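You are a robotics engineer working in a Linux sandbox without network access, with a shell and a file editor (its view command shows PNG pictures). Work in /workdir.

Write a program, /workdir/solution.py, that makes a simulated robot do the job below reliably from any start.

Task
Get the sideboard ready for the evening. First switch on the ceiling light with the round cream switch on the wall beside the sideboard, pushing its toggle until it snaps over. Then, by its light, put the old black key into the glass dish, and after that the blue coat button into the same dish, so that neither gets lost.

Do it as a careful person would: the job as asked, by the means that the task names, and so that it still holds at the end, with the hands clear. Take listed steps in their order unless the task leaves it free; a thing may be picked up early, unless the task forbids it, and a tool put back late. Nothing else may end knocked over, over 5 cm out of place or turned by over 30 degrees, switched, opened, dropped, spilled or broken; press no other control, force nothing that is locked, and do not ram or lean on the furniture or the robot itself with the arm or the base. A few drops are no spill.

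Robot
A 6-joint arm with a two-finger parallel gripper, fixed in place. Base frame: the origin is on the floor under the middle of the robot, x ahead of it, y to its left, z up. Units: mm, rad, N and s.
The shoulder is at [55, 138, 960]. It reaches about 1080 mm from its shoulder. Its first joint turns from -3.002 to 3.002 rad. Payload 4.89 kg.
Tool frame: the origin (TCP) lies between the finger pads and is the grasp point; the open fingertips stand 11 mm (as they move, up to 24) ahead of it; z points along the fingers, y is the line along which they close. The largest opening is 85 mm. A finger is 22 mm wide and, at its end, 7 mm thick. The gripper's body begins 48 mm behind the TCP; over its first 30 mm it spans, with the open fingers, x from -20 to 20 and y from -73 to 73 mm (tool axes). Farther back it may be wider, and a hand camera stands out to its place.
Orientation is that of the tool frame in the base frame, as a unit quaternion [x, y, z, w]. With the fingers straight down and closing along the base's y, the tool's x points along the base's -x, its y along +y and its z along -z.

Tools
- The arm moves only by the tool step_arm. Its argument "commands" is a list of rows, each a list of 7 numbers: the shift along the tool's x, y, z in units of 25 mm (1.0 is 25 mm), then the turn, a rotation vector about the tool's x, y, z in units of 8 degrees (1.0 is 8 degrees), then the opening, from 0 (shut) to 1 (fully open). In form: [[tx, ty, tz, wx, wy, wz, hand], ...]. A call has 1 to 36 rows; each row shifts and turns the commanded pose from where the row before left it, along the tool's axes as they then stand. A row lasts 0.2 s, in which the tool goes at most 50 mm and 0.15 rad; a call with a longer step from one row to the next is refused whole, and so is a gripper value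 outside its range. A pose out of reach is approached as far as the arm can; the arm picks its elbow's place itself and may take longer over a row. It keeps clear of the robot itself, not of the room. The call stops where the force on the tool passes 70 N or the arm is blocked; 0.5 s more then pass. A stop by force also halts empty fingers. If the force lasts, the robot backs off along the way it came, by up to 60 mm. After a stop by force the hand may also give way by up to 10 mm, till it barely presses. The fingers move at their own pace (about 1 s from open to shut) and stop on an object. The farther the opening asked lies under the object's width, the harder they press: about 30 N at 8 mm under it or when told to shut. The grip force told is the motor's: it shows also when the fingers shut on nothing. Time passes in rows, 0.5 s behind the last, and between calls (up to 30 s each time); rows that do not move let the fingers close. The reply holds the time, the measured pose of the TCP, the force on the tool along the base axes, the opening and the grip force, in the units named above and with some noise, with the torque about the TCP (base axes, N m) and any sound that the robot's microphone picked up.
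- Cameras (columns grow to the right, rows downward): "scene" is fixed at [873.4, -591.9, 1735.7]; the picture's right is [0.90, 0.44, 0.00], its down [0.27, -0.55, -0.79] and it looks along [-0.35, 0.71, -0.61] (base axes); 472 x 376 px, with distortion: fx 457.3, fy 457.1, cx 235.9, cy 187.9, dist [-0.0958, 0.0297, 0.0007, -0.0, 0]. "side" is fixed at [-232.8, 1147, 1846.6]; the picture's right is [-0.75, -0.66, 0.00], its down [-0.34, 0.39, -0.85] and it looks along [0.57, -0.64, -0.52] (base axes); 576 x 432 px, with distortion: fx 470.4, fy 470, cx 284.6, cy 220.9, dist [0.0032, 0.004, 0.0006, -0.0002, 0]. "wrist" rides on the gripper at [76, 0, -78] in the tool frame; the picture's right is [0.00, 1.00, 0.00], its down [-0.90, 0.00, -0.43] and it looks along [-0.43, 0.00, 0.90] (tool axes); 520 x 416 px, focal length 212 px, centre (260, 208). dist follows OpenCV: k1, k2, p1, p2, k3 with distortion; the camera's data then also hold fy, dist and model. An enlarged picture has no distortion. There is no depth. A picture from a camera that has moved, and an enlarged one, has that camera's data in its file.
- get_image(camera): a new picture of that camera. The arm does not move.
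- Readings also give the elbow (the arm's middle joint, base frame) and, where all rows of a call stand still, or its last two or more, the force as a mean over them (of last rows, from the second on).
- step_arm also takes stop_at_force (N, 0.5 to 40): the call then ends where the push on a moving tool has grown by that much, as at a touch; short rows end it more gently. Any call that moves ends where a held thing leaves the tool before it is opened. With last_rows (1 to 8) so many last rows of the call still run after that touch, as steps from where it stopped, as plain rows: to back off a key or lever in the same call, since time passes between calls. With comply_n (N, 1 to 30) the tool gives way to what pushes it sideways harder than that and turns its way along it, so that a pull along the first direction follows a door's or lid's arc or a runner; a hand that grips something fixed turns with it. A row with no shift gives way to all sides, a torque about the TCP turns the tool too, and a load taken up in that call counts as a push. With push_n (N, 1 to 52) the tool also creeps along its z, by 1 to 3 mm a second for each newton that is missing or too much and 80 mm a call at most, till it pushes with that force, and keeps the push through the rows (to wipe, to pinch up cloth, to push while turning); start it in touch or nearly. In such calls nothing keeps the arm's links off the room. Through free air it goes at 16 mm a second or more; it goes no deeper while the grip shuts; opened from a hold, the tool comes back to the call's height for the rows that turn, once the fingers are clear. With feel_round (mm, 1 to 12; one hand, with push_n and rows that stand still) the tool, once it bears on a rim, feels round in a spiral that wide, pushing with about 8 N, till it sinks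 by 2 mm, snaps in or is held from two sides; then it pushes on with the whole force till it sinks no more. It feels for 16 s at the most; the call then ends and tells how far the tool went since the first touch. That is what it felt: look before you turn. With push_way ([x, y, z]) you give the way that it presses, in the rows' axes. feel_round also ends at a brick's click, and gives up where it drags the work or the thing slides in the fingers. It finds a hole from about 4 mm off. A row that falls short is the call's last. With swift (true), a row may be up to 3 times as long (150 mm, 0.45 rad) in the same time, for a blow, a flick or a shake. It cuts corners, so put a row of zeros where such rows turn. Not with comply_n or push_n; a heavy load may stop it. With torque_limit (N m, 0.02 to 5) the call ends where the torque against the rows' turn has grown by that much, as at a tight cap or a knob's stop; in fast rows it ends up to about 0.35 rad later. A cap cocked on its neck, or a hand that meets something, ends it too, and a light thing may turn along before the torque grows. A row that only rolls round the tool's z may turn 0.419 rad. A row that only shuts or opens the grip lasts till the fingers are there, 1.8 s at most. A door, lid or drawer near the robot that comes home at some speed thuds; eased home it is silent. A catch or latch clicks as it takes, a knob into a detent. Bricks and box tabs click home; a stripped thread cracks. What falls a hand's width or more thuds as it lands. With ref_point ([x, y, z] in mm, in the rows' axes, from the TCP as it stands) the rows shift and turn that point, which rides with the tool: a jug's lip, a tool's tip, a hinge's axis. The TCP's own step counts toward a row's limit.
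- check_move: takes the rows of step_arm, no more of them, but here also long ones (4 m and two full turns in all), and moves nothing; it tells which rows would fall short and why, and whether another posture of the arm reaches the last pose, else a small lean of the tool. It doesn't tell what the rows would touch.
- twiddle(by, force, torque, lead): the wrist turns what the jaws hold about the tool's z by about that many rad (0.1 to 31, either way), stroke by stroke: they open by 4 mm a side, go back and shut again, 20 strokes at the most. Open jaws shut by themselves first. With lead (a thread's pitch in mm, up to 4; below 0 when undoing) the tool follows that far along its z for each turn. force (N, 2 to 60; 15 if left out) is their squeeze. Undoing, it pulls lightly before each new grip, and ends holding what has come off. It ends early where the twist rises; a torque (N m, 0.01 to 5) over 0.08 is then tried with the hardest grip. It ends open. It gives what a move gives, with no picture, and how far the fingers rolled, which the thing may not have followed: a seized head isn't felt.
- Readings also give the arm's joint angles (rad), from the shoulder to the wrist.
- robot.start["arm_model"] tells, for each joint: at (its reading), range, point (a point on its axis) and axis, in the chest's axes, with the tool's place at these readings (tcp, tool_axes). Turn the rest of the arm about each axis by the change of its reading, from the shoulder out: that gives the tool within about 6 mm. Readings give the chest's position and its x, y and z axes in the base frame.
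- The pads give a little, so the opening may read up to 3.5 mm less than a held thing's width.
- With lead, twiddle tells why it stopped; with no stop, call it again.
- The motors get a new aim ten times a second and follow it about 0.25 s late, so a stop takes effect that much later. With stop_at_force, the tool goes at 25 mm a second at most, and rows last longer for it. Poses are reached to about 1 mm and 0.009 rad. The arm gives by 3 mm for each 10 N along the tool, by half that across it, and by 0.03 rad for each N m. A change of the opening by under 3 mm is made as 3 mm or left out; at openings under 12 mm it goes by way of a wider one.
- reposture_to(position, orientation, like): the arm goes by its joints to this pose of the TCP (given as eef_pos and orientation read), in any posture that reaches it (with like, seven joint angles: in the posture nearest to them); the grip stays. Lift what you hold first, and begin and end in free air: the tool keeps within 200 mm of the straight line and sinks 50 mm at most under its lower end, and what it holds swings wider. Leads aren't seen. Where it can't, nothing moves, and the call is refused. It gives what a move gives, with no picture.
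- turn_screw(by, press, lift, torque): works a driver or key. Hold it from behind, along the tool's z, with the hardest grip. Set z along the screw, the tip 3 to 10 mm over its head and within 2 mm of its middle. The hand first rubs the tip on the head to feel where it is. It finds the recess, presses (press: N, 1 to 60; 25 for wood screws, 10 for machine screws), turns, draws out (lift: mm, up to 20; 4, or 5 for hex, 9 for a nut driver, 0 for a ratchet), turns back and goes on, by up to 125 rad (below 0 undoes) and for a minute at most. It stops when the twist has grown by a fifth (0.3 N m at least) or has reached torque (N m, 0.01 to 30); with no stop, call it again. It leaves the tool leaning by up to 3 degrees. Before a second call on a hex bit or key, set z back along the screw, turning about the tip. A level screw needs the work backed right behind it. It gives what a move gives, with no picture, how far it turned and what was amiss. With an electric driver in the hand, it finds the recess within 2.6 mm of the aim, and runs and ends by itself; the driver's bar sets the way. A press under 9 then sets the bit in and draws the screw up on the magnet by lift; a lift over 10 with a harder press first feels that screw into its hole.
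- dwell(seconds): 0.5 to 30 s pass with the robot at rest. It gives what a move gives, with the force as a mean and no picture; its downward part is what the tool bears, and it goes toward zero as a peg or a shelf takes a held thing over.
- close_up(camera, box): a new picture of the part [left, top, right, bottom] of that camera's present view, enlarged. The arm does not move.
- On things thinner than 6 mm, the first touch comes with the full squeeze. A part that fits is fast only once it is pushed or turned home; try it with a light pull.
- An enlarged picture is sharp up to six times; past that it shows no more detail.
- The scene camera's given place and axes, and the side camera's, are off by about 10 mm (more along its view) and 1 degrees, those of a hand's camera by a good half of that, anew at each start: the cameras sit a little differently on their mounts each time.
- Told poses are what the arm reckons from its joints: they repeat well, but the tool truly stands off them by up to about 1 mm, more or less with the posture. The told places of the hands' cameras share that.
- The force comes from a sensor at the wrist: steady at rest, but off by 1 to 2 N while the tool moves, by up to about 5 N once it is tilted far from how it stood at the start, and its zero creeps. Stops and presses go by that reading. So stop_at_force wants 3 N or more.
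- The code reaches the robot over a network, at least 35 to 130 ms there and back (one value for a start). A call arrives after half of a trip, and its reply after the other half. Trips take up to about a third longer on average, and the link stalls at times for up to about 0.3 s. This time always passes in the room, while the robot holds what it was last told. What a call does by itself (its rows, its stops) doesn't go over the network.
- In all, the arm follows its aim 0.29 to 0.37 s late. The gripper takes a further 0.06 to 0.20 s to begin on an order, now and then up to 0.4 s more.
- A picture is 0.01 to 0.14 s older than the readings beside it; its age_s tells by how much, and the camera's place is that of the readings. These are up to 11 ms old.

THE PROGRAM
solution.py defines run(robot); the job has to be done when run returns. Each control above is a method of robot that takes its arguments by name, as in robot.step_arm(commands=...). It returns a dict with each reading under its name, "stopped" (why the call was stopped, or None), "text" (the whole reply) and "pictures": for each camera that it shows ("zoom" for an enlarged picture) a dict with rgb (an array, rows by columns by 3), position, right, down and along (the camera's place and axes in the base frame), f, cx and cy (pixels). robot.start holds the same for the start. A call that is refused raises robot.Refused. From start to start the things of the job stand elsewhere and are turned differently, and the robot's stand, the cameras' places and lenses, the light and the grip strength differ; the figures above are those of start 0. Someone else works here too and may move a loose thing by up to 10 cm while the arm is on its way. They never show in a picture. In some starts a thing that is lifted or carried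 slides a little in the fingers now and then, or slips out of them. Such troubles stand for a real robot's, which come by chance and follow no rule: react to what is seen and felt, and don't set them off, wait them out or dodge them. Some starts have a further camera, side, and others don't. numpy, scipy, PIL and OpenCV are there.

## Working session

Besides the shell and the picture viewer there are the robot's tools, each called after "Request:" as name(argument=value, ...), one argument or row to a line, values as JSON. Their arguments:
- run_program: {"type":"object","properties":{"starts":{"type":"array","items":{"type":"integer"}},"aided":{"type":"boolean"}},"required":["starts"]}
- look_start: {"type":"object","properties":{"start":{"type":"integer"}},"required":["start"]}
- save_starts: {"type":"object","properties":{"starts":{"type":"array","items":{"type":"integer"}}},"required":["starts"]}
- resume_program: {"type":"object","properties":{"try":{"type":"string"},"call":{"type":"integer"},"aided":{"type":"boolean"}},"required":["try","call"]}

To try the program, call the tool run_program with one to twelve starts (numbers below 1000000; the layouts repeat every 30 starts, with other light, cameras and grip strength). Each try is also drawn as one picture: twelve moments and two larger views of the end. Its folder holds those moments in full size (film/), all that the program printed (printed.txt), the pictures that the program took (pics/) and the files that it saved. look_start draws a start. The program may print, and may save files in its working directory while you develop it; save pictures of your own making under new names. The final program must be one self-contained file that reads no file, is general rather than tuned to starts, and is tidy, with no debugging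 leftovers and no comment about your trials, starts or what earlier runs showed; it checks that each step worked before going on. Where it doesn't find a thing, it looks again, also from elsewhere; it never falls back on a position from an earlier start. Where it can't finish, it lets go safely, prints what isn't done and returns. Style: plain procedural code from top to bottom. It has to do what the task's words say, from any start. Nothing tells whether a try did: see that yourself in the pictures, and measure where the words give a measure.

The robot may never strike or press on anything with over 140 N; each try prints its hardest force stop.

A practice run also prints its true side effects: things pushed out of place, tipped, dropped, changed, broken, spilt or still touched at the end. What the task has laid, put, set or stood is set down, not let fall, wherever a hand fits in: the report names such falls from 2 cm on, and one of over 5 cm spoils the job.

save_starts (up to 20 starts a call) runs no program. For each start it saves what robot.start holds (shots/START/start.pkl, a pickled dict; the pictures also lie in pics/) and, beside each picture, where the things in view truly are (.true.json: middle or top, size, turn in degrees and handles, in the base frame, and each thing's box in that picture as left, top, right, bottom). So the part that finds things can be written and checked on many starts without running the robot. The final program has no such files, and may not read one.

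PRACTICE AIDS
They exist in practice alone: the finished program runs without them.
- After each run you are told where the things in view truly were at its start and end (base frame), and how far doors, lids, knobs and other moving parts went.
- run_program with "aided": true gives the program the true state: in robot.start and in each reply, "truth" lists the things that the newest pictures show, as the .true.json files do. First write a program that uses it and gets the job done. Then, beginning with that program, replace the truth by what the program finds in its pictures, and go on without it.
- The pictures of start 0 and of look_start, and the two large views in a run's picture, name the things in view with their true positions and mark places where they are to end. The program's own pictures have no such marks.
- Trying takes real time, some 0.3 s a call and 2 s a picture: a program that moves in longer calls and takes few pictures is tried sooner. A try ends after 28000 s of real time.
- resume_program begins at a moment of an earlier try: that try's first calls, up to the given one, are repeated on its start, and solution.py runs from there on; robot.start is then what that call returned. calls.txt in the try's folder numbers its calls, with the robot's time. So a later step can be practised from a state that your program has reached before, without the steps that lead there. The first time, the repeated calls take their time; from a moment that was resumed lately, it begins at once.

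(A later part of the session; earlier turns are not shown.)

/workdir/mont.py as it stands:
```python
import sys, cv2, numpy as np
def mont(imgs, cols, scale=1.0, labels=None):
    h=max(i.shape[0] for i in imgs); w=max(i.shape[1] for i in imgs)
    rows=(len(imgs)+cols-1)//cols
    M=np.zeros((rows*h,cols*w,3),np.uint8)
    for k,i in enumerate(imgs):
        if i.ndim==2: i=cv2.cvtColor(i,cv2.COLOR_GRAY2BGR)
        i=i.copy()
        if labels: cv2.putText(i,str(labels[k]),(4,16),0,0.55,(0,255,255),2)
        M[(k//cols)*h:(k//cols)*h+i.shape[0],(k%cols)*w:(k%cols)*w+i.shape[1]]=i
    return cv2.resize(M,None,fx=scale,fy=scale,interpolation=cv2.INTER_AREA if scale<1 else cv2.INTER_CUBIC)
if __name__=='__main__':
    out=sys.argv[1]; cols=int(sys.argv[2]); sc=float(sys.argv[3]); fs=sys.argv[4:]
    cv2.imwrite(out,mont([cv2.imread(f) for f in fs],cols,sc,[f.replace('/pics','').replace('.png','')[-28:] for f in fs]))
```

View /workdir/v/a.png

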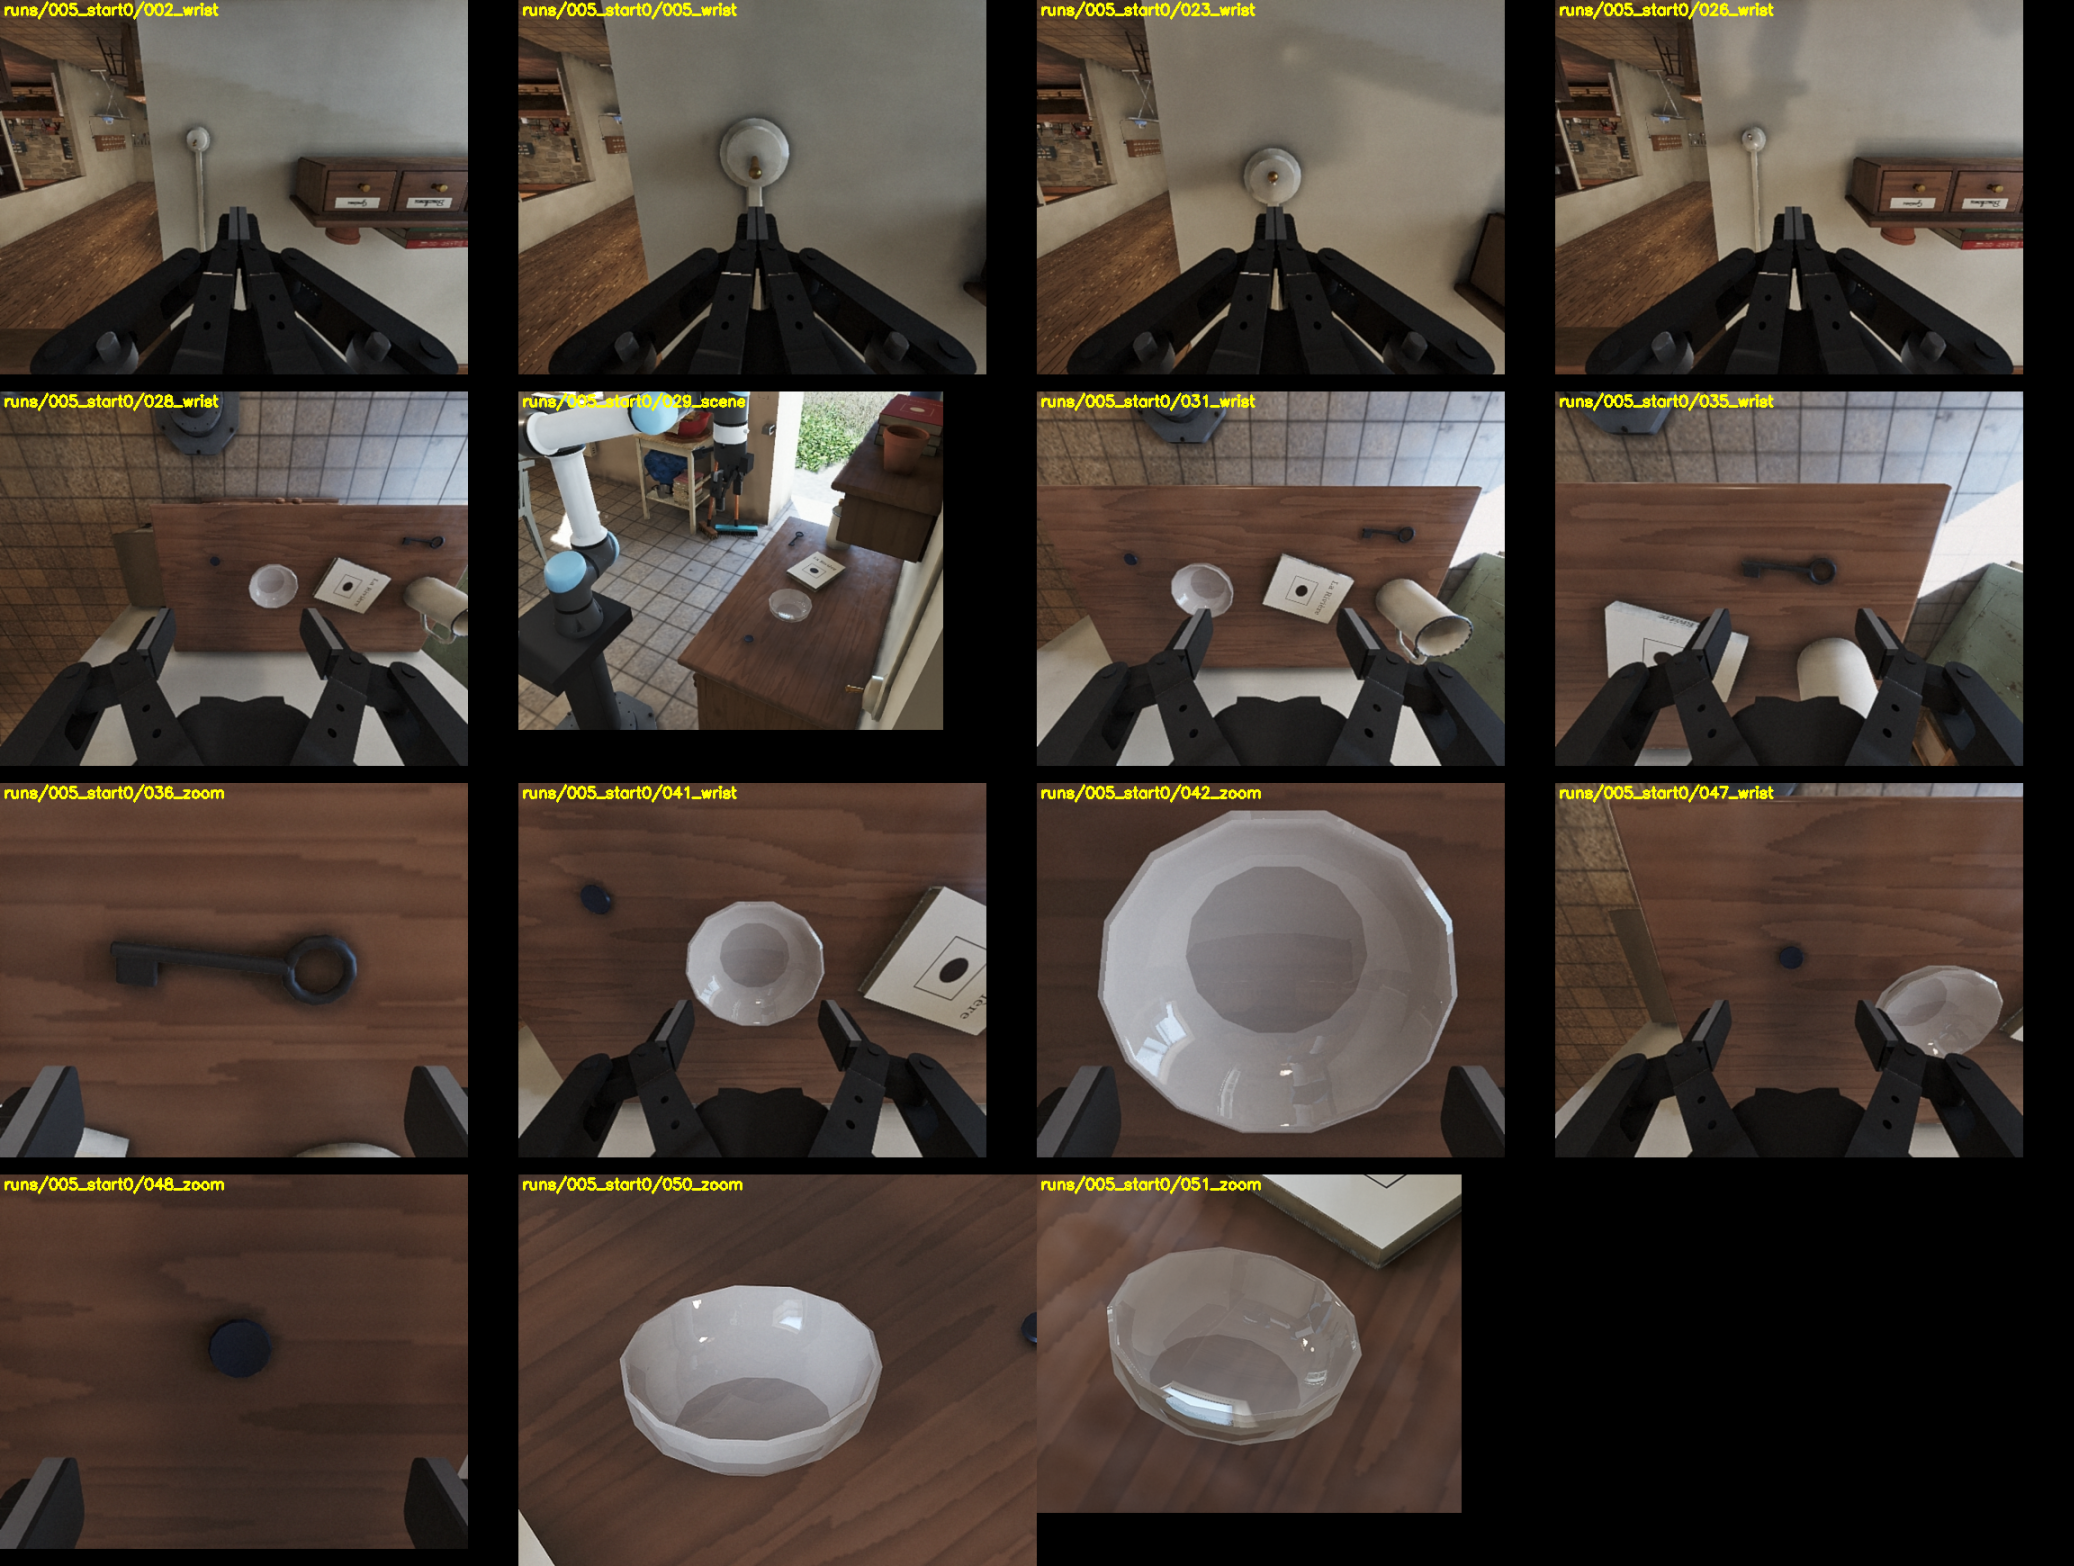

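```bash
cd /workdir; cat > reach.py <<'E'
import pickle, json, glob, numpy as np
from scipy.spatial.transform import Rotation as Rot
np.set_printoptions(precision=1,suppress=True,linewidth=200)
s=pickle.load(open('shots/0/start.pkl','rb')); m=s['arm_model']
P=np.array(m['point']); A=np.array(m['axis']); tcp=np.array(m['tcp'])
ax=A[1]
perp=lambda v: v-ax*(v@ax)
L1=np.linalg.norm(perp(P[3]-P[1])); L2=np.linalg.norm(perp(P[4]-P[3])); d4=(P[6]-P[0])@ax; d5=np.linalg.norm(perp(P[6]-P[4])); d6=np.linalg.norm(tcp-P[6])
print(L1,L2,d4,d5,d6)
def stretch(p,z):
    w=p-d6*z-np.array([60,0,960]); th=np.arctan2(w[1],w[0])-np.arcsin(d4/np.hypot(*w[:2]))
    y=np.array([-np.sin(th),np.cos(th),0]); u=np.cross(z,y); u/=np.linalg.norm(u)
    return np.linalg.norm(w-d4*y-d5*u)
for n in range(30):
    T={}
    for f in glob.glob(f'shots/{n}/pics/*.true.json'):
        for t in json.load(open(f))['things']: T.setdefault(t['name'],t)
    k=np.array(T['old key']['centre']); yaw=np.radians(T['old key']['yaw'])
    u=np.array([k[0]-60,k[1],0]); u/=np.linalg.norm(u)
    out=[]
    for h in (20,75,120):
        for lean in range(0,60):
            z=u*np.sin(np.radians(lean))-np.array([0,0,np.cos(np.radians(lean))])
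            if stretch(np.array([k[0],k[1],850+h]),z)<L1+L2-10: break
        out.append(lean)
    ang=np.degrees(np.arccos(abs(u[:2]@[np.cos(yaw),np.sin(yaw)])))
    print(n,k[:2],round(np.hypot(k[0]-60,k[1])),out,'shank vs radial',round(ang))
E
python3 reach.py
```

```text
425.03821646815936 391.9047966375495 134.1089 141.43354540662872 142.00007042251775
0 [521. 690.] 830 [0, 0, 0] shank vs radial 27
1 [472. 739.] 846 [0, 0, 0] shank vs radial 15
2 [505. 714.] 841 [0, 0, 0] shank vs radial 68
3 [412. 859.] 928 [0, 0, 0] shank vs radial 43
4 [498. 700.] 826 [0, 0, 0] shank vs radial 74
5 [430. 674.] 769 [0, 0, 0] shank vs radial 84
6 [475. 755.] 862 [0, 0, 0] shank vs radial 28
7 [384. 791.] 855 [0, 0, 0] shank vs radial 67
8 [434. 679.] 775 [0, 0, 0] shank vs radial 37
9 [459. 702.] 807 [0, 0, 0] shank vs radial 29
10 [509. 757.] 880 [0, 0, 0] shank vs radial 64
11 [494. 827.] 934 [0, 0, 0] shank vs radial 46
12 [423. 709.] 797 [0, 0, 0] shank vs radial 21
13 [496. 704.] 828 [0, 0, 0] shank vs radial 85
14 [487. 722.] 839 [0, 0, 0] shank vs radial 4
15 [496. 793.] 905 [0, 0, 0] shank vs radial 39
16 [488. 836.] 939 [0, 0, 0] shank vs radial 22
17 [419. 718.] 803 [0, 0, 0] shank vs radial 21
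18 [494. 797.] 908 [0, 0, 0] shank vs radial 76
19 [436. 727.] 818 [0, 0, 0] shank vs radial 7
20 [414. 628.] 721 [0, 0, 0] shank vs radial 36
21 [463. 813.] 907 [0, 0, 0] shank vs radial 5
22 [500. 783.] 898 [0, 0, 0] shank vs radial 8
23 [556. 732.] 884 [0, 0, 0] shank vs radial 31
24 [466. 731.] 836 [0, 0, 0] shank vs radial 9
25 [464. 846.] 938 [0, 0, 0] shank vs radial 8
26 [445. 872.] 953 [0, 1, 4] shank vs radial 56
27 [388. 752.] 820 [0, 0, 0] shank vs radial 42
28 [383. 644.] 720 [0, 0, 0] shank vs radial 70
29 [382. 793.] 856 [0, 0, 0] shank vs radial 39
```

```bash
cd /workdir; sed -i 's/d5=np.linalg.norm(perp(P\[6\]-P\[4\])); d6=np.linalg.norm(tcp-P\[6\])/d5=100; d6=242/' reach.py; python3 reach.py | awk '$0 !~ /\[0, 0, 0\]/'
```

```text
425.03821646815936 391.9047966375495 134.1089 100 242
3 [412. 859.] 928 [6, 9, 11] shank vs radial 43
10 [509. 757.] 880 [0, 0, 1] shank vs radial 64
11 [494. 827.] 934 [8, 10, 13] shank vs radial 46
15 [496. 793.] 905 [1, 4, 6] shank vs radial 39
16 [488. 836.] 939 [9, 11, 14] shank vs radial 22
18 [494. 797.] 908 [2, 4, 7] shank vs radial 76
21 [463. 813.] 907 [2, 4, 7] shank vs radial 5
22 [500. 783.] 898 [0, 2, 5] shank vs radial 8
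23 [556. 732.] 884 [0, 0, 2] shank vs radial 31
25 [464. 846.] 938 [8, 11, 13] shank vs radial 8
26 [445. 872.] 953 [12, 14, 17] shank vs radial 56
```

```bash
cd /workdir; cat > solution.py <<'E'
import numpy as np, pickle
from scipy.spatial.transform import Rotation as Rot
np.set_printoptions(precision=1,suppress=True,linewidth=200)
DOWN=np.diag([-1.,1,-1]); UP=np.array([0,0,1.])
S={}; LOG=[]; T={}
def pose(r=None):
    r=r or S['r']
    return np.array(r['eef_pos']), Rot.from_quat(r['orientation']).as_matrix()
def rows_to(p,R,p1,R1,hand,step=45,turn=0.14):
    rv=Rot.from_matrix(R.T@R1).as_rotvec()
    n=int(max(1,np.ceil(np.linalg.norm(p1-p)/step),np.ceil(np.linalg.norm(rv)/turn)))
    rows=[]
    for i in range(n):
        Ri=R@Rot.from_rotvec(rv*i/n).as_matrix()
        rows.append([*(Ri.T@(p1-p)/n/25),*(np.degrees(rv)/n/8),hand])
    return [[float(v) for v in r] for r in rows]
def note(r,tag):
    for t in r.get('truth',[]):
        n=t['name']
        if n in T and 'size' in t and (np.linalg.norm(np.subtract(t['centre'],T[n]['centre']))>1.5 or t['tilt']!=T[n]['tilt']):
            p,R=pose()
            print('    ',n,t['centre'],'yaw',t['yaw'],'tilt',t['tilt'],t['foot_top_z'],'in tool',R.T@(t['centre']-p))
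        T[n]=t
def go(robot,p1,R1,w,tag='',step=45,extra=0,**kw):
    p,R=pose()
    rows=rows_to(p,R,np.array(p1,float),R1,w/85,step)+[[0]*6+[w/85]]*extra
    for i in range(0,len(rows),36):
        r=robot.step_arm(commands=rows[i:i+36],**kw); S['r']=r
        if r['stopped']: break
    p,R=pose(r)
    print(tag,r['time'],p,'err',p-p1,round(Rot.from_matrix(R.T@R1).magnitude(),3),(r['stopped'] or '')[:90],'F',r['contact_force'],'w',r['grip_width'],r['grip_force'],r.get('heard',''))
    note(r,tag)
    return r
def pic(robot,tag,cam='wrist',box=None):
    r=robot.get_image(camera=cam) if box is None else robot.close_up(camera=cam,box=box)
    note(r,tag)
    LOG.append(dict(tag=tag,pic=list(r['pictures'].values())[0],truth=dict(T),r={k:v for k,v in S['r'].items() if k not in('pictures','truth')}))
def stretch(p,z):
    w=p-242*z-np.array([60,0,960]); th=np.arctan2(w[1],w[0])-np.arcsin(134/np.hypot(*w[:2]))
    y=np.array([-np.sin(th),np.cos(th),0]); u=np.cross(z,y); u/=np.linalg.norm(u)
    return np.linalg.norm(w-134*y-100*u)
def yawR(a): return Rot.from_euler('z',a).as_matrix()@DOWN
def attitude(p,yaw):
    best=None
    for a in range(-30,31,2):
        for c in range(-30,31,2):
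            R=yawR(yaw)@Rot.from_rotvec(np.radians([c,a,0])).as_matrix()
            cost=a*a+4*c*c
            if (best is None or cost<best[0]) and stretch(p,R[:,2])<807: best=(cost,R,a,c)
    if best[0]: print('lean',best[2:])
    return best[1]
def tip(w): return np.sqrt(57**2-(w/2-6)**2)-32.7
def wrap(a,m=np.pi): return (a+m)%(2*m)-m
def C(n): return np.array(T[n]['centre'])
def run(robot):
    try: job(robot)
    finally: pickle.dump(LOG,open('log.pkl','wb'))
def job(robot):
    S['r']=robot.start; note(robot.start,'')
    LOG.append(dict(tag='start',pic=robot.start['pictures']['wrist'],truth=dict(T),r={k:v for k,v in S['r'].items() if k not in('pictures','truth')}))
    piv=np.array(T['kitchen light switch']['pivot'])
    R0=Rot.from_euler('y',-65,degrees=True).as_matrix()@DOWN
    R1=Rot.from_euler('y',-75,degrees=True).as_matrix()@DOWN
    z=R1[:,2]
    go(robot,[480,-100,1300],R0,85); pic(robot,'wall')
    pic(robot,'tips',box=[160,180,360,340])
    go(robot,piv+[-230,70,50],R0,85); pic(robot,'sw1')
    go(robot,piv+[-110,0,30],R0,85); pic(robot,'sw2')
    t=piv+[-14,0,42]
    go(robot,t-24*z-[40,0,0],R1,0,extra=3)
    go(robot,t-24*z,R1,0,stop_at_force=5)
    r=go(robot,t-24*z-[0,0,40],R1,0,'push',step=3,stop_at_force=5)
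    go(robot,piv+[-110,0,30],R0,0); go(robot,piv+[-110,0,30],R0,85,extra=3); pic(robot,'sw3')
    go(robot,[480,-50,1250],R0,85)
    go(robot,[piv[0]-380,250,1170],DOWN,85); pic(robot,'over1')
    go(robot,[piv[0]-380,520,1170],DOWN,85); pic(robot,'over2')
    for name in ['old key','coat button']:
        for attempt in range(4):
            c=C(name); d=C('glass dish')
            if np.linalg.norm((c-d)[:2])<50: break
            q1=np.arctan2(c[1],c[0]-60)
            if name=='old key':
                yaw=q1+wrap(np.radians(T[name]['yaw'])-q1,np.pi/2); w=30
            else:
                v=d-c; yaw=q1+wrap(np.arctan2(v[1],v[0])-q1,np.pi/2); w=44
            top=T[name]['foot_top_z'][0]
            h=np.array([c[0],c[1],top+125]); Rh=attitude(h,yaw)
            go(robot,h,Rh,85); pic(robot,name+' hover')
            c=C(name)
            R=attitude(np.array([c[0],c[1],top+70]),yaw)
            g=np.array([c[0],c[1],top+3])-(tip(w)-3)*R[:,2]
            go(robot,g+40*UP,R,w,extra=2); pic(robot,name+' near')
            if np.linalg.norm(C(name)-c)>4: go(robot,h,Rh,85); continue
            go(robot,g+10*UP,R,w)
            go(robot,g-8*UP,R,w,'touch',step=3,stop_at_force=4)
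            p,_=pose()
            go(robot,p,R,0,'close',extra=1)
            r=go(robot,p+55*UP,R,0,'lift',step=15); pic(robot,name+' held')
            if r['grip_width']<3: continue
            d=C('glass dish')
            if name=='old key':
                R2=Rot.from_euler('z',-0.5).as_matrix()@R; off=np.zeros(3)
            else:
                ky=np.radians(T['old key']['yaw']); y2=yaw+wrap(ky+np.pi/2-yaw,np.pi/2); R2=yawR(y2); d=np.array([*C('old key')[:2],0])+R2[:,0]*23*np.sign(R2[:,0]@(d-C('old key'))); 
            e=np.array([d[0],d[1],850+58])-(tip(w)-3)*R2[:,2]
            r=go(robot,e,R2,0,'carry',step=25); pic(robot,name+' over dish')
            if r['stopped'] or r['grip_width']<3:
                go(robot,pose()[0]+60*UP,pose()[1],85); pic(robot,'lost'); continue
            r=go(robot,e-58*UP,R2,0,'lower',step=4,stop_at_force=3); pic(robot,name+' down')
            p,_=pose()
            go(robot,p,R2,r['grip_width']+14,'open',extra=3)
            go(robot,p+90*UP,R2,r['grip_width']+14,'up')
            go(robot,p+100*UP,R2,85,'up',extra=2); pic(robot,name+' placed')
E
```

```text
(no output)
```

Request:
run_program(
  starts=[0,26],
  aided=true,
)

```text
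start 0: the program ran to its end; ended at 124 s after 110 calls; force stops 0; side effects: none; picture: runs/006_start0/film.png
truly, at the start (base frame, mm): kitchen light switch middle [884.0, -200.0, 1257.0], turned to 0.0 degrees (shut 0.0, open 48.0); old key middle [521.0, 690.0, 854.0], turned -97.0 degrees; glass dish middle [642.0, 303.0, 870.0], turned -77.0 degrees; coat button middle [580.0, 145.0, 852.0], turned 131.0 degrees
truly, at the end (base frame, mm): kitchen light switch middle [884.0, -200.0, 1243.0], turned to 48.0 degrees (shut 0.0, open 48.0); old key middle [569.0, 691.0, 854.0], turned -91.0 degrees; glass dish middle [642.0, 303.0, 870.0], turned -77.0 degrees; coat button middle [599.0, 682.0, 852.0], turned -114.0 degrees; enamel jug middle [700.0, 750.0, 920.0], turned -180.0 degrees; book middle [655.0, 532.0, 858.0], turned -20.0 degrees; left sideboard drawer middle [628.0, 608.0, 721.0], slid to 0.0 (shut 0.0, open 274.0)
truly, parts that move: kitchen light switch turns from 0 (shut) to 48 (open) degrees: 0 at the start, 0 to 48 on the way, 48 at the end; Graines drawer slides from 0 (shut) to 107 (open) mm: 0 at the start, 0 to 0 on the way, 0 at the end; Bouchons drawer slides from 0 (shut) to 107 (open) mm: 0 at the start, 0 to 0 on the way, 0 at the end; Timbres drawer slides from 0 (shut) to 107 (open) mm: 0 at the start, 0 to 0 on the way, 0 at the end; Boutons drawer slides from 0 (shut) to 107 (open) mm: 0 at the start, 0 to 0 on the way, 0 at the end; left sideboard drawer slides from 0 (shut) to 274 (open) mm: 0 at the start, 0 to 0 on the way, 0 at the end; right sideboard drawer slides from 0 (shut) to 274 (open) mm: 0 at the start, 0 to 0 on the way, 0 at the end
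0.1] w 44.4 0.1 
 100.8 [569.1 685.5 880.2] err [0.1 0.5 2.2] 0.005  F [-0.3, 0.1, 4.5] w 44.9 1.2 
     coat button [569.0, 685.0, 857.0] yaw 130.0 tilt 28 [846.0, 869.0] in tool [ 0.5  0.2 23.2]
touch 102.0 [569.1 685.5 880.2] err [ 0.1  0.5 20.2] 0.005 stopped in row 3: the force on the tool changed by as much as was asked; the commanded pos F [-0.4, 0.5, 1.5] w 44.4 0.3 
close 103.1 [570.  685.3 886.1] err [ 0.9 -0.2  5.9] 0.011  F [0.2, 0.0, 10.1] w 7.7 29.9 
     old key [548.0, 688.0, 854.0] yaw -90.0 tilt 0 [850.0, 859.0] in tool [-6.7 21.4 31.9]
     coat button [576.0, 686.0, 859.0] yaw 129.0 tilt 39 [844.0, 873.0] in tool [ 0.6 -5.8 27.2]
lift 104.7 [568.3 685.5 928.9] err [-0.8  0.  -6.3] 0.01  F [-0.2, 0.5, -0.2] w 3.5 25.7 
     coat button [572.0, 686.0, 896.0] yaw 119.0 tilt 65 [877.0, 915.0] in tool [ 0.2 -4.  32.9]
carry 107.5 [571.3 688.6 926.7] err [ 0.3  0.6 -0.3] 0.008  F [-0.2, -0.5, -0.2] w 3.5 25.3 
     coat button [571.0, 693.0, 894.0] yaw -162.0 tilt 65 [875.0, 913.0] in tool [-0.3 -4.6 32.7]
lower 109.9 [571.  688.4 901.9] err [ 0.   0.4 32.9] 0.01 stopped in row 9: the force on the tool changed by as much as was asked; the commanded pos F [-0.3, 0.1, 0.5] w 3.5 25.7 
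     coat button [571.0, 693.0, 869.0] yaw -161.0 tilt 63 [851.0, 888.0] in tool [ 0.2 -4.5 32.9]
open 111.6 [570.9 688.4 902.2] err [-0.1  0.   0.3] 0.009  F [-0.3, 0.0, -0.3] w 18.0 0.0 
     coat button [586.0, 682.0, 852.0] yaw -111.0 tilt 0 [850.0, 855.0] in tool [14.7  6.2 50.3]
up 112.7 [571.8 687.9 990.9] err [ 0.8 -0.5 -1. ] 0.007  F [-0.3, -0.1, -0.2] w 18.0 0.0 
up 114.0 [ 570.8  688.3 1003.1] err [-0.2 -0.1  1.2] 0.004  F [-0.6, 0.1, 0.2] w 84.7 0.1 
 117.1 [585.9 682.1 974.6] err [-0.1  0.1 -0.4] 0.005  F [-0.1, 0.0, 0.3] w 84.7 0.1 
 118.7 [585.8 682.3 911.6] err [-0.2  0.3 -0.4] 0.004  F [0.0, -0.1, 0.4] w 44.9 0.0 
 119.8 [585.9 682.4 882.8] err [-0.1  0.4  0.8] 0.004  F [-0.2, 0.4, -0.2] w 44.9 0.1 
touch 120.9 [585.8 682.3 880.5] err [-0.2  0.3 16.5] 0.004 stopped in row 3: the force on the tool changed by as much as was asked; the commanded pos F [-0.3, 0.5, 1.2] w 44.9 0.0 
close 122.1 [586.  681.9 882.4] err [ 0.2 -0.4  1.9] 0.008  F [-2.1, -0.6, 4.9] w 0.0 24.6 
     old key [569.0, 691.0, 854.0] yaw -91.0 tilt 0 [850.0, 859.0] in tool [-11.5  15.3  28.5]
     coat button [599.0, 682.0, 852.0] yaw -114.0 tilt 0 [850.0, 855.0] in tool [  1.9 -13.   30.3]
lift 123.6 [585.9 682.2 933.5] err [ 0.1 -0.1 -2. ] 0.005  F [-0.8, 0.1, 0.4] w 0.0 23.8

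start 26: the program ran to its end; ended at 107 s after 106 calls; force stops 0; side effects: none; picture: runs/006_start26/film.png
truly, at the start (base frame, mm): kitchen light switch middle [834.0, -100.0, 1257.0], turned to 0.0 degrees (shut 0.0, open 48.0); old key middle [445.0, 872.0, 854.0], turned -170.0 degrees; glass dish middle [580.0, 415.0, 870.0], turned 85.0 degrees; coat button middle [636.0, 258.0, 852.0], turned -130.0 degrees; Graines drawer middle [770.0, 255.0, 1341.0], slid to 0.0 (shut 0.0, open 107.0)
truly, at the end (base frame, mm): kitchen light switch middle [834.0, -100.0, 1243.0], turned to 48.0 degrees (shut 0.0, open 48.0); old key middle [440.0, 939.0, 854.0], turned -175.0 degrees; glass dish middle [580.0, 415.0, 870.0], turned 85.0 degrees; coat button middle [450.0, 820.0, 852.0], turned -10.0 degrees; enamel jug middle [650.0, 850.0, 920.0], turned 180.0 degrees; left sideboard drawer middle [579.0, 708.0, 721.0], slid to 0.0 (shut 0.0, open 274.0); book middle [605.0, 622.0, 858.0], turned -20.0 degrees
truly, parts that move: kitchen light switch turns from 0 (shut) to 48 (open) degrees: 0 at the start, 0 to 48 on the way, 48 at the end; Graines drawer slides from 0 (shut) to 107 (open) mm: 0 at the start, 0 to 0 on the way, 0 at the end; Bouchons drawer slides from 0 (shut) to 107 (open) mm: 0 at the start, 0 to 0 on the way, 0 at the end; Timbres drawer slides from 0 (shut) to 107 (open) mm: 0 at the start, 0 to 0 on the way, 0 at the end; Boutons drawer slides from 0 (shut) to 107 (open) mm: 0 at the start, 0 to 0 on the way, 0 at the end; left sideboard drawer slides from 0 (shut) to 274 (open) mm: 0 at the start, 0 to 0 on the way, 0 at the end; right sideboard drawer slides from 0 (shut) to 274 (open) mm: 0 at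 the start, 0 to 0 on the way, 0 at the end
 coat button [476.0, 807.0, 852.0] yaw -160.0 tilt 0 [850.0, 855.0] in tool [ 3.6 16.6 74. ]
lean (-8, 2)
 85.4 [476.2 807.1 975. ] err [0.2 0.1 0. ] 0.004  F [-0.4, 0.2, -0.2] w 72.8 0.0 
lean (-4, 2)
 86.9 [475.1 805.4 912. ] err [-0.6 -0.1  0. ] 0.003  F [0.1, 0.4, 0.0] w 44.4 0.0 
 87.8 [476.  805.5 882.6] err [ 0.3 -0.   0.6] 0.003  F [0.2, -0.2, 0.6] w 44.4 0.0 
touch 89.6 [476.1 805.2 873.2] err [ 0.4 -0.3  9.2] 0.006 stopped in row 6: the force on the tool changed by as much as was asked; the commanded pos F [-0.3, -0.2, 1.1] w 44.4 0.0 
close 91.2 [475.  804.8 875. ] err [-1.1 -0.4  1.8] 0.003  F [-1.4, -0.9, 3.0] w 27.3 28.2 
lift 92.7 [477.2 805.6 925.8] err [ 1.1  0.4 -2.4] 0.003  F [0.0, -0.1, -0.8] w 27.3 27.5 
     coat button [478.0, 808.0, 903.0] yaw -160.0 tilt 0 [901.0, 906.0] in tool [-0.5 -0.7 22.9]
carry 93.8 [471.7 820.3 925.9] err [ 29.7 -95.8  -1.1] 0.17  F [-0.6, 0.0, 0.2] w 27.3 27.7 
     coat button [472.0, 822.0, 904.0] yaw -161.0 tilt 1 [901.0, 906.0] in tool [-0.2  0.  22. ]
lower 94.8 [470.1 821.6 924. ] err [ 28.1 -94.5  55. ] 0.16  F [0.0, 0.1, -0.1] w 27.3 27.9 
     coat button [471.0, 823.0, 902.0] yaw -162.0 tilt 1 [899.0, 904.0] in tool [ 0.2 -0.5 22.1]
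open 96.5 [467.9 817.5 922.9] err [-2.2 -4.1 -1.1] 0.091  F [0.0, 0.2, -0.2] w 40.7 0.0 
     coat button [429.0, 811.0, 852.0] yaw -12.0 tilt 180 [850.0, 855.0] in tool [ 3.3 41.2 69.8]
up 97.4 [467.1 817.2 926.7] err [ -3.   -4.4 -87.3] 0.086  F [0.0, 0.1, 0.1] w 40.7 0.1 
up 98.8 [467.4 816.1 932.6] err [ -2.7  -5.5 -91.4] 0.086  F [-0.1, 0.1, -0.2] w 84.7 0.1 
lean (-4, 2)
 100.0 [428.4 810.8 974.6] err [-0.6 -0.2 -0.4] 0.0  F [-0.5, 0.1, 0.5] w 84.7 0.1 
 101.5 [429.2 811.2 911.9] err [ 0.2  0.2 -0.1] 0.003  F [0.2, 0.3, 0.0] w 44.0 0.0 
 102.4 [428.9 811.  882.8] err [-0.1  0.   0.8] 0.006  F [0.1, 0.2, 0.4] w 44.0 0.1 
touch 104.3 [428.8 811.  871.7] err [-0.2  0.   7.7] 0.003 stopped in row 7: the force on the tool changed by as much as was asked; the commanded pos F [0.3, 0.4, 1.1] w 44.0 0.0 
close 106.0 [428.4 811.  875.5] err [-0.4  0.   3.8] 0.007  F [-1.8, -0.9, 6.1] w 25.5 27.9 
     coat button [429.0, 811.0, 854.0] yaw -12.0 tilt 173 [849.0, 859.0] in tool [ 0.3 -0.4 21.5]
lift 107.1 [429.5 811.3 909.8] err [  0.7   0.3 -16.9] 0.004 stopped in row 4: the held thing left the tool; the commanded pose is now the measured one F [0.0, 0.1, 0.4] w 0.0 22.5 
     coat button [450.0, 820.0, 852.0] yaw -10.0 tilt 180 [850.0, 855.0] in tool [ -0.9 -22.4  57.7]
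```

```bash
cd /workdir; head -62 runs/006_start0/printed.txt | cut -c1-230 | sed 's/the force on the tool changed by as much as was asked; the commanded pos/FORCE/'
```

```text
 2.5 [ 480.1 -100.1 1300. ] err [ 0.1 -0.1  0. ] 0.003  F [0.3, 0.6, -1.2] w 85.1 0.0 
 4.5 [ 671.6 -129.2 1300.2] err [0.6 0.8 0.2] 0.005  F [0.4, 0.5, -1.0] w 85.1 0.2 
 6.1 [ 790.5 -200.3 1281.1] err [-0.5 -0.3  1.1] 0.004  F [0.4, 0.4, -0.6] w 85.1 0.1 
 7.9 [ 823.9 -199.8 1297.7] err [ 0.1  0.2 -0.5] 0.002  F [0.7, 1.0, -0.9] w 0.0 21.0 
 10.2 [ 863.3 -200.3 1299.3] err [-0.5 -0.3  1.1] 0.005  F [0.7, 0.8, -1.3] w 0.0 21.6 
push 13.9 [ 864.  -200.3 1262.6] err [ 0.2 -0.3  4.4] 0.009 stopped in row 14: the force on the tool changed by as much as was asked; the commanded po F [0.6, 0.8, -0.2] w 0.0 22.2 click
 15.0 [ 791.5 -200.4 1280.6] err [ 0.5 -0.4  0.6] 0.003  F [0.2, 0.6, -1.2] w 0.0 21.9 
 16.6 [ 791.5 -200.2 1279.9] err [ 0.5 -0.2 -0.1] 0.007  F [1.0, 0.3, -0.8] w 85.1 0.1 
 19.3 [ 478.7  -51.8 1248.9] err [-1.3 -1.8 -1.1] 0.006  F [0.8, -0.3, -0.6] w 85.1 0.0 
 21.8 [ 519.8  250.2 1170.6] err [-1.2  0.2  0.6] 0.007  F [0.0, 0.5, 0.0] w 85.1 0.1 
     book [655.0, 532.0, 858.0] yaw -20.0 tilt 0 [850.0, 866.0] in tool [-135.7  283.1  311.2]
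     book [840.0, 380.0, 1454.0] yaw 0.0 tilt 0 [1443.0, 1465.0] in tool [-321.3  126.8 -283.5]
     book [840.0, 380.0, 1432.0] yaw -1.0 tilt 0 [1421.0, 1443.0] in tool [-321.2  126.9 -261.5]
     book [655.0, 532.0, 858.0] yaw -20.0 tilt 0 [850.0, 866.0] in tool [-135.7  283.1  311.2]
     book [840.0, 380.0, 1454.0] yaw 0.0 tilt 0 [1443.0, 1465.0] in tool [-321.3  126.8 -283.5]
 24.0 [ 521.3  520.3 1171.7] err [0.3 0.3 1.7] 0.007  F [-0.9, 0.3, 0.1] w 85.1 0.1 
     book [655.0, 532.0, 858.0] yaw -20.0 tilt 0 [850.0, 866.0] in tool [-135.6   10.5  312.9]
     book [840.0, 380.0, 1432.0] yaw -1.0 tilt 0 [1421.0, 1443.0] in tool [-316.6 -141.  -262.5]
     enamel jug [831.0, 603.0, 1476.0] yaw -70.0 tilt 0 [1421.0, 1532.0] in tool [-308.2   82.1 -306. ]
     book [840.0, 380.0, 1454.0] yaw 0.0 tilt 0 [1443.0, 1465.0] in tool [-316.4 -141.  -284.5]
     book [655.0, 532.0, 858.0] yaw -20.0 tilt 0 [850.0, 866.0] in tool [-135.6   10.5  312.9]
     enamel jug [700.0, 750.0, 920.0] yaw -180.0 tilt 0 [850.0, 991.0] in tool [-181.1  228.5  251.1]
     book [840.0, 380.0, 1432.0] yaw -1.0 tilt 0 [1421.0, 1443.0] in tool [-316.6 -141.  -262.5]
     enamel jug [831.0, 603.0, 1476.0] yaw -70.0 tilt 0 [1421.0, 1532.0] in tool [-308.2   82.1 -306. ]
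     book [840.0, 380.0, 1454.0] yaw 0.0 tilt 0 [1443.0, 1465.0] in tool [-316.4 -141.  -284.5]
 27.0 [522.1 691.1 976. ] err [1.1 1.1 1. ] 0.01  F [-0.7, 0.1, 0.0] w 85.1 0.0 
     enamel jug [700.0, 750.0, 920.0] yaw -180.0 tilt 0 [850.0, 991.0] in tool [ -80.9 -168.6   57.4]
     book [655.0, 532.0, 858.0] yaw -20.0 tilt 0 [850.0, 866.0] in tool [ 141.4 -151.6  118. ]
 28.7 [521.6 690.  913.8] err [0.6 0.  0.2] 0.007  F [-0.2, 0.0, 0.5] w 29.9 0.1 
 29.7 [521.1 689.5 883.5] err [ 0.1 -0.5 -0.1] 0.005  F [-0.2, 0.4, 0.2] w 29.9 0.1 
touch 30.9 [520.9 689.6 881.8] err [-0.1 -0.4 16.2] 0.004 stopped in row 3: FORCE F [-0.4, 1.2, 1.3] w 29.9 0.0 
close 32.0 [521.1 689.8 882.5] err [0.2 0.2 0.7] 0.007  F [0.3, 0.5, 1.3] w 0.0 24.1 
lift 33.5 [520.5 689.3 935.9] err [-0.4 -0.3 -0.9] 0.005  F [-0.4, 0.3, -0.6] w 0.0 23.2 
 35.2 [521.8 689.7 975.6] err [-0.2 -0.3  0.6] 0.007  F [-0.8, 0.1, -0.3] w 85.1 0.1 
 36.9 [522.2 690.2 913. ] err [ 0.2  0.2 -0.6] 0.006  F [-0.3, 0.5, 0.6] w 30.8 0.0 
 37.9 [521.6 690.6 884.4] err [-0.4  0.6  0.8] 0.003  F [0.0, -0.3, 0.0] w 30.8 0.0 
touch 39.1 [521.8 690.  881.2] err [-0.2  0.  15.6] 0.003 stopped in row 3: FORCE F [-0.8, -0.1, 0.7] w 30.8 0.0 
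close 40.3 [521.9 689.7 882.6] err [ 0.1 -0.3  1.4] 0.008  F [-0.6, 0.3, 3.1] w 0.0 19.4 
     old key [529.0, 689.0, 854.0] yaw -97.0 tilt 0 [850.0, 859.0] in tool [ 0.1 -7.2 28.6]
lift 41.3 [521.3 690.3 911.9] err [ -0.5   0.3 -24.3] 0.003 stopped in row 3: the held thing left the tool; the commanded pose is now the measured one F [-0.3, 0.3, -0.6] w 0.0 24.0 
 42.7 [529.  688.8 975. ] err [ 0.  -0.2  0. ] 0.003  F [-0.6, 0.5, -0.5] w 69.3 0.1 
 44.3 [528.7 689.8 913.2] err [-0.3  0.8 -0.4] 0.007  F [-0.3, 0.4, 0.0] w 30.8 0.1 
 45.3 [529.4 688.6 883.4] err [ 0.4 -0.4 -0.2] 0.007  F [-0.4, 0.3, 0.1] w 30.8 0.1 
touch 46.5 [529.3 688.6 881.2] err [ 0.3 -0.4 15.6] 0.009 stopped in row 3: FORCE F [-0.1, 0.3, 0.8] w 30.8 0.1 
close 47.7 [528.9 689.  882.5] err [-0.4  0.4  1.3] 0.006  F [-0.2, 0.5, 2.4] w 0.0 24.0 
     old key [539.0, 688.0, 854.0] yaw -97.0 tilt 0 [850.0, 859.0] in tool [ -0.2 -10.   28.6]
lift 49.2 [529.  688.5 935.7] err [-0.3 -0.1 -0.5] 0.004  F [0.0, 0.3, -0.2] w 0.0 24.2 
 50.9 [539.3 687.9 974.4] err [ 0.3 -0.1 -0.6] 0.002  F [-0.3, 0.2, -0.4] w 85.1 0.0 
 52.5 [539.5 688.  913.5] err [ 0.5  0.  -0.1] 0.004  F [-0.4, 0.3, 0.6] w 29.9 0.2 
 53.6 [538.8 688.3 883.8] err [-0.2  0.3  0.2] 0.006  F [-0.6, 0.5, 0.2] w 29.9 0.1 
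touch 54.8 [538.7 688.4 882. ] err [-0.3  0.4 16.4] 0.008 stopped in row 3: FORCE F [-0.9, 0.7, 1.0] w 29.9 0.1 
close 55.9 [538.8 688.3 882.5] err [ 0.1 -0.1  0.5] 0.008  F [0.0, 0.0, 1.7] w 0.0 20.3 
     old key [545.0, 687.0, 854.0] yaw -97.0 tilt 0 [850.0, 859.0] in tool [ 0.5 -6.3 28.5]
lift 56.9 [539.  688.3 913.2] err [  0.3  -0.1 -23.8] 0.008 stopped in row 3: the held thing left the tool; the commanded pose is now the measured one F [-0.5, 0.5, -0.5] w 0.0 24.2 
 60.3 [579.  143.9 974.7] err [-1.  -1.1 -0.3] 0.011  F [-0.8, 0.6, 0.3] w 85.1 0.1 
 62.0 [580.1 145.2 911.1] err [ 0.1  0.2 -0.9] 0.009  F [-0.3, 0.1, 0.3] w 44.4 0.0 
 63.1 [579.8 144.9 882.2] err [-0.2 -0.1  0.2] 0.002  F [-0.4, 0.1, 0.1] w 44.4 0.1 
touch 65.1 [580.5 144.8 871.6] err [ 0.5 -0.2  7.6] 0.002 stopped in row 7: FORCE F [-0.2, -0.1, 0.3] w 44.4 0.0 
close 66.8 [580.1 145.  873.4] err [-0.4  0.2  1.8] 0.001  F [-1.4, 0.3, 5.6] w 27.5 30.2 
lift 68.4 [580.2 145.1 925.1] err [-0.3  0.3 -1.5] 0.002  F [0.0, 0.1, -0.2] w 27.5 29.4 
     coat button [580.0, 145.0, 904.0] yaw 131.0 tilt 0 [901.0, 907.0] in tool [ 0.1  0.2 21.1]
carry 71.3 [574.3 407.4 925.4] err [   6.5 -276.8   -1.6] 0.671 stopped in row 11: the held thing left the tool; the commanded pose is now the measured on F [-0.5, 0.5, 0.1] w 0.0 24.0 
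```

```bash
cd /workdir; python3 mont.py v/a.png 4 0.8 $(ls runs/006_start0/pics/*.png | grep -v 000_ | head -16)
```

```text
(no output)
```

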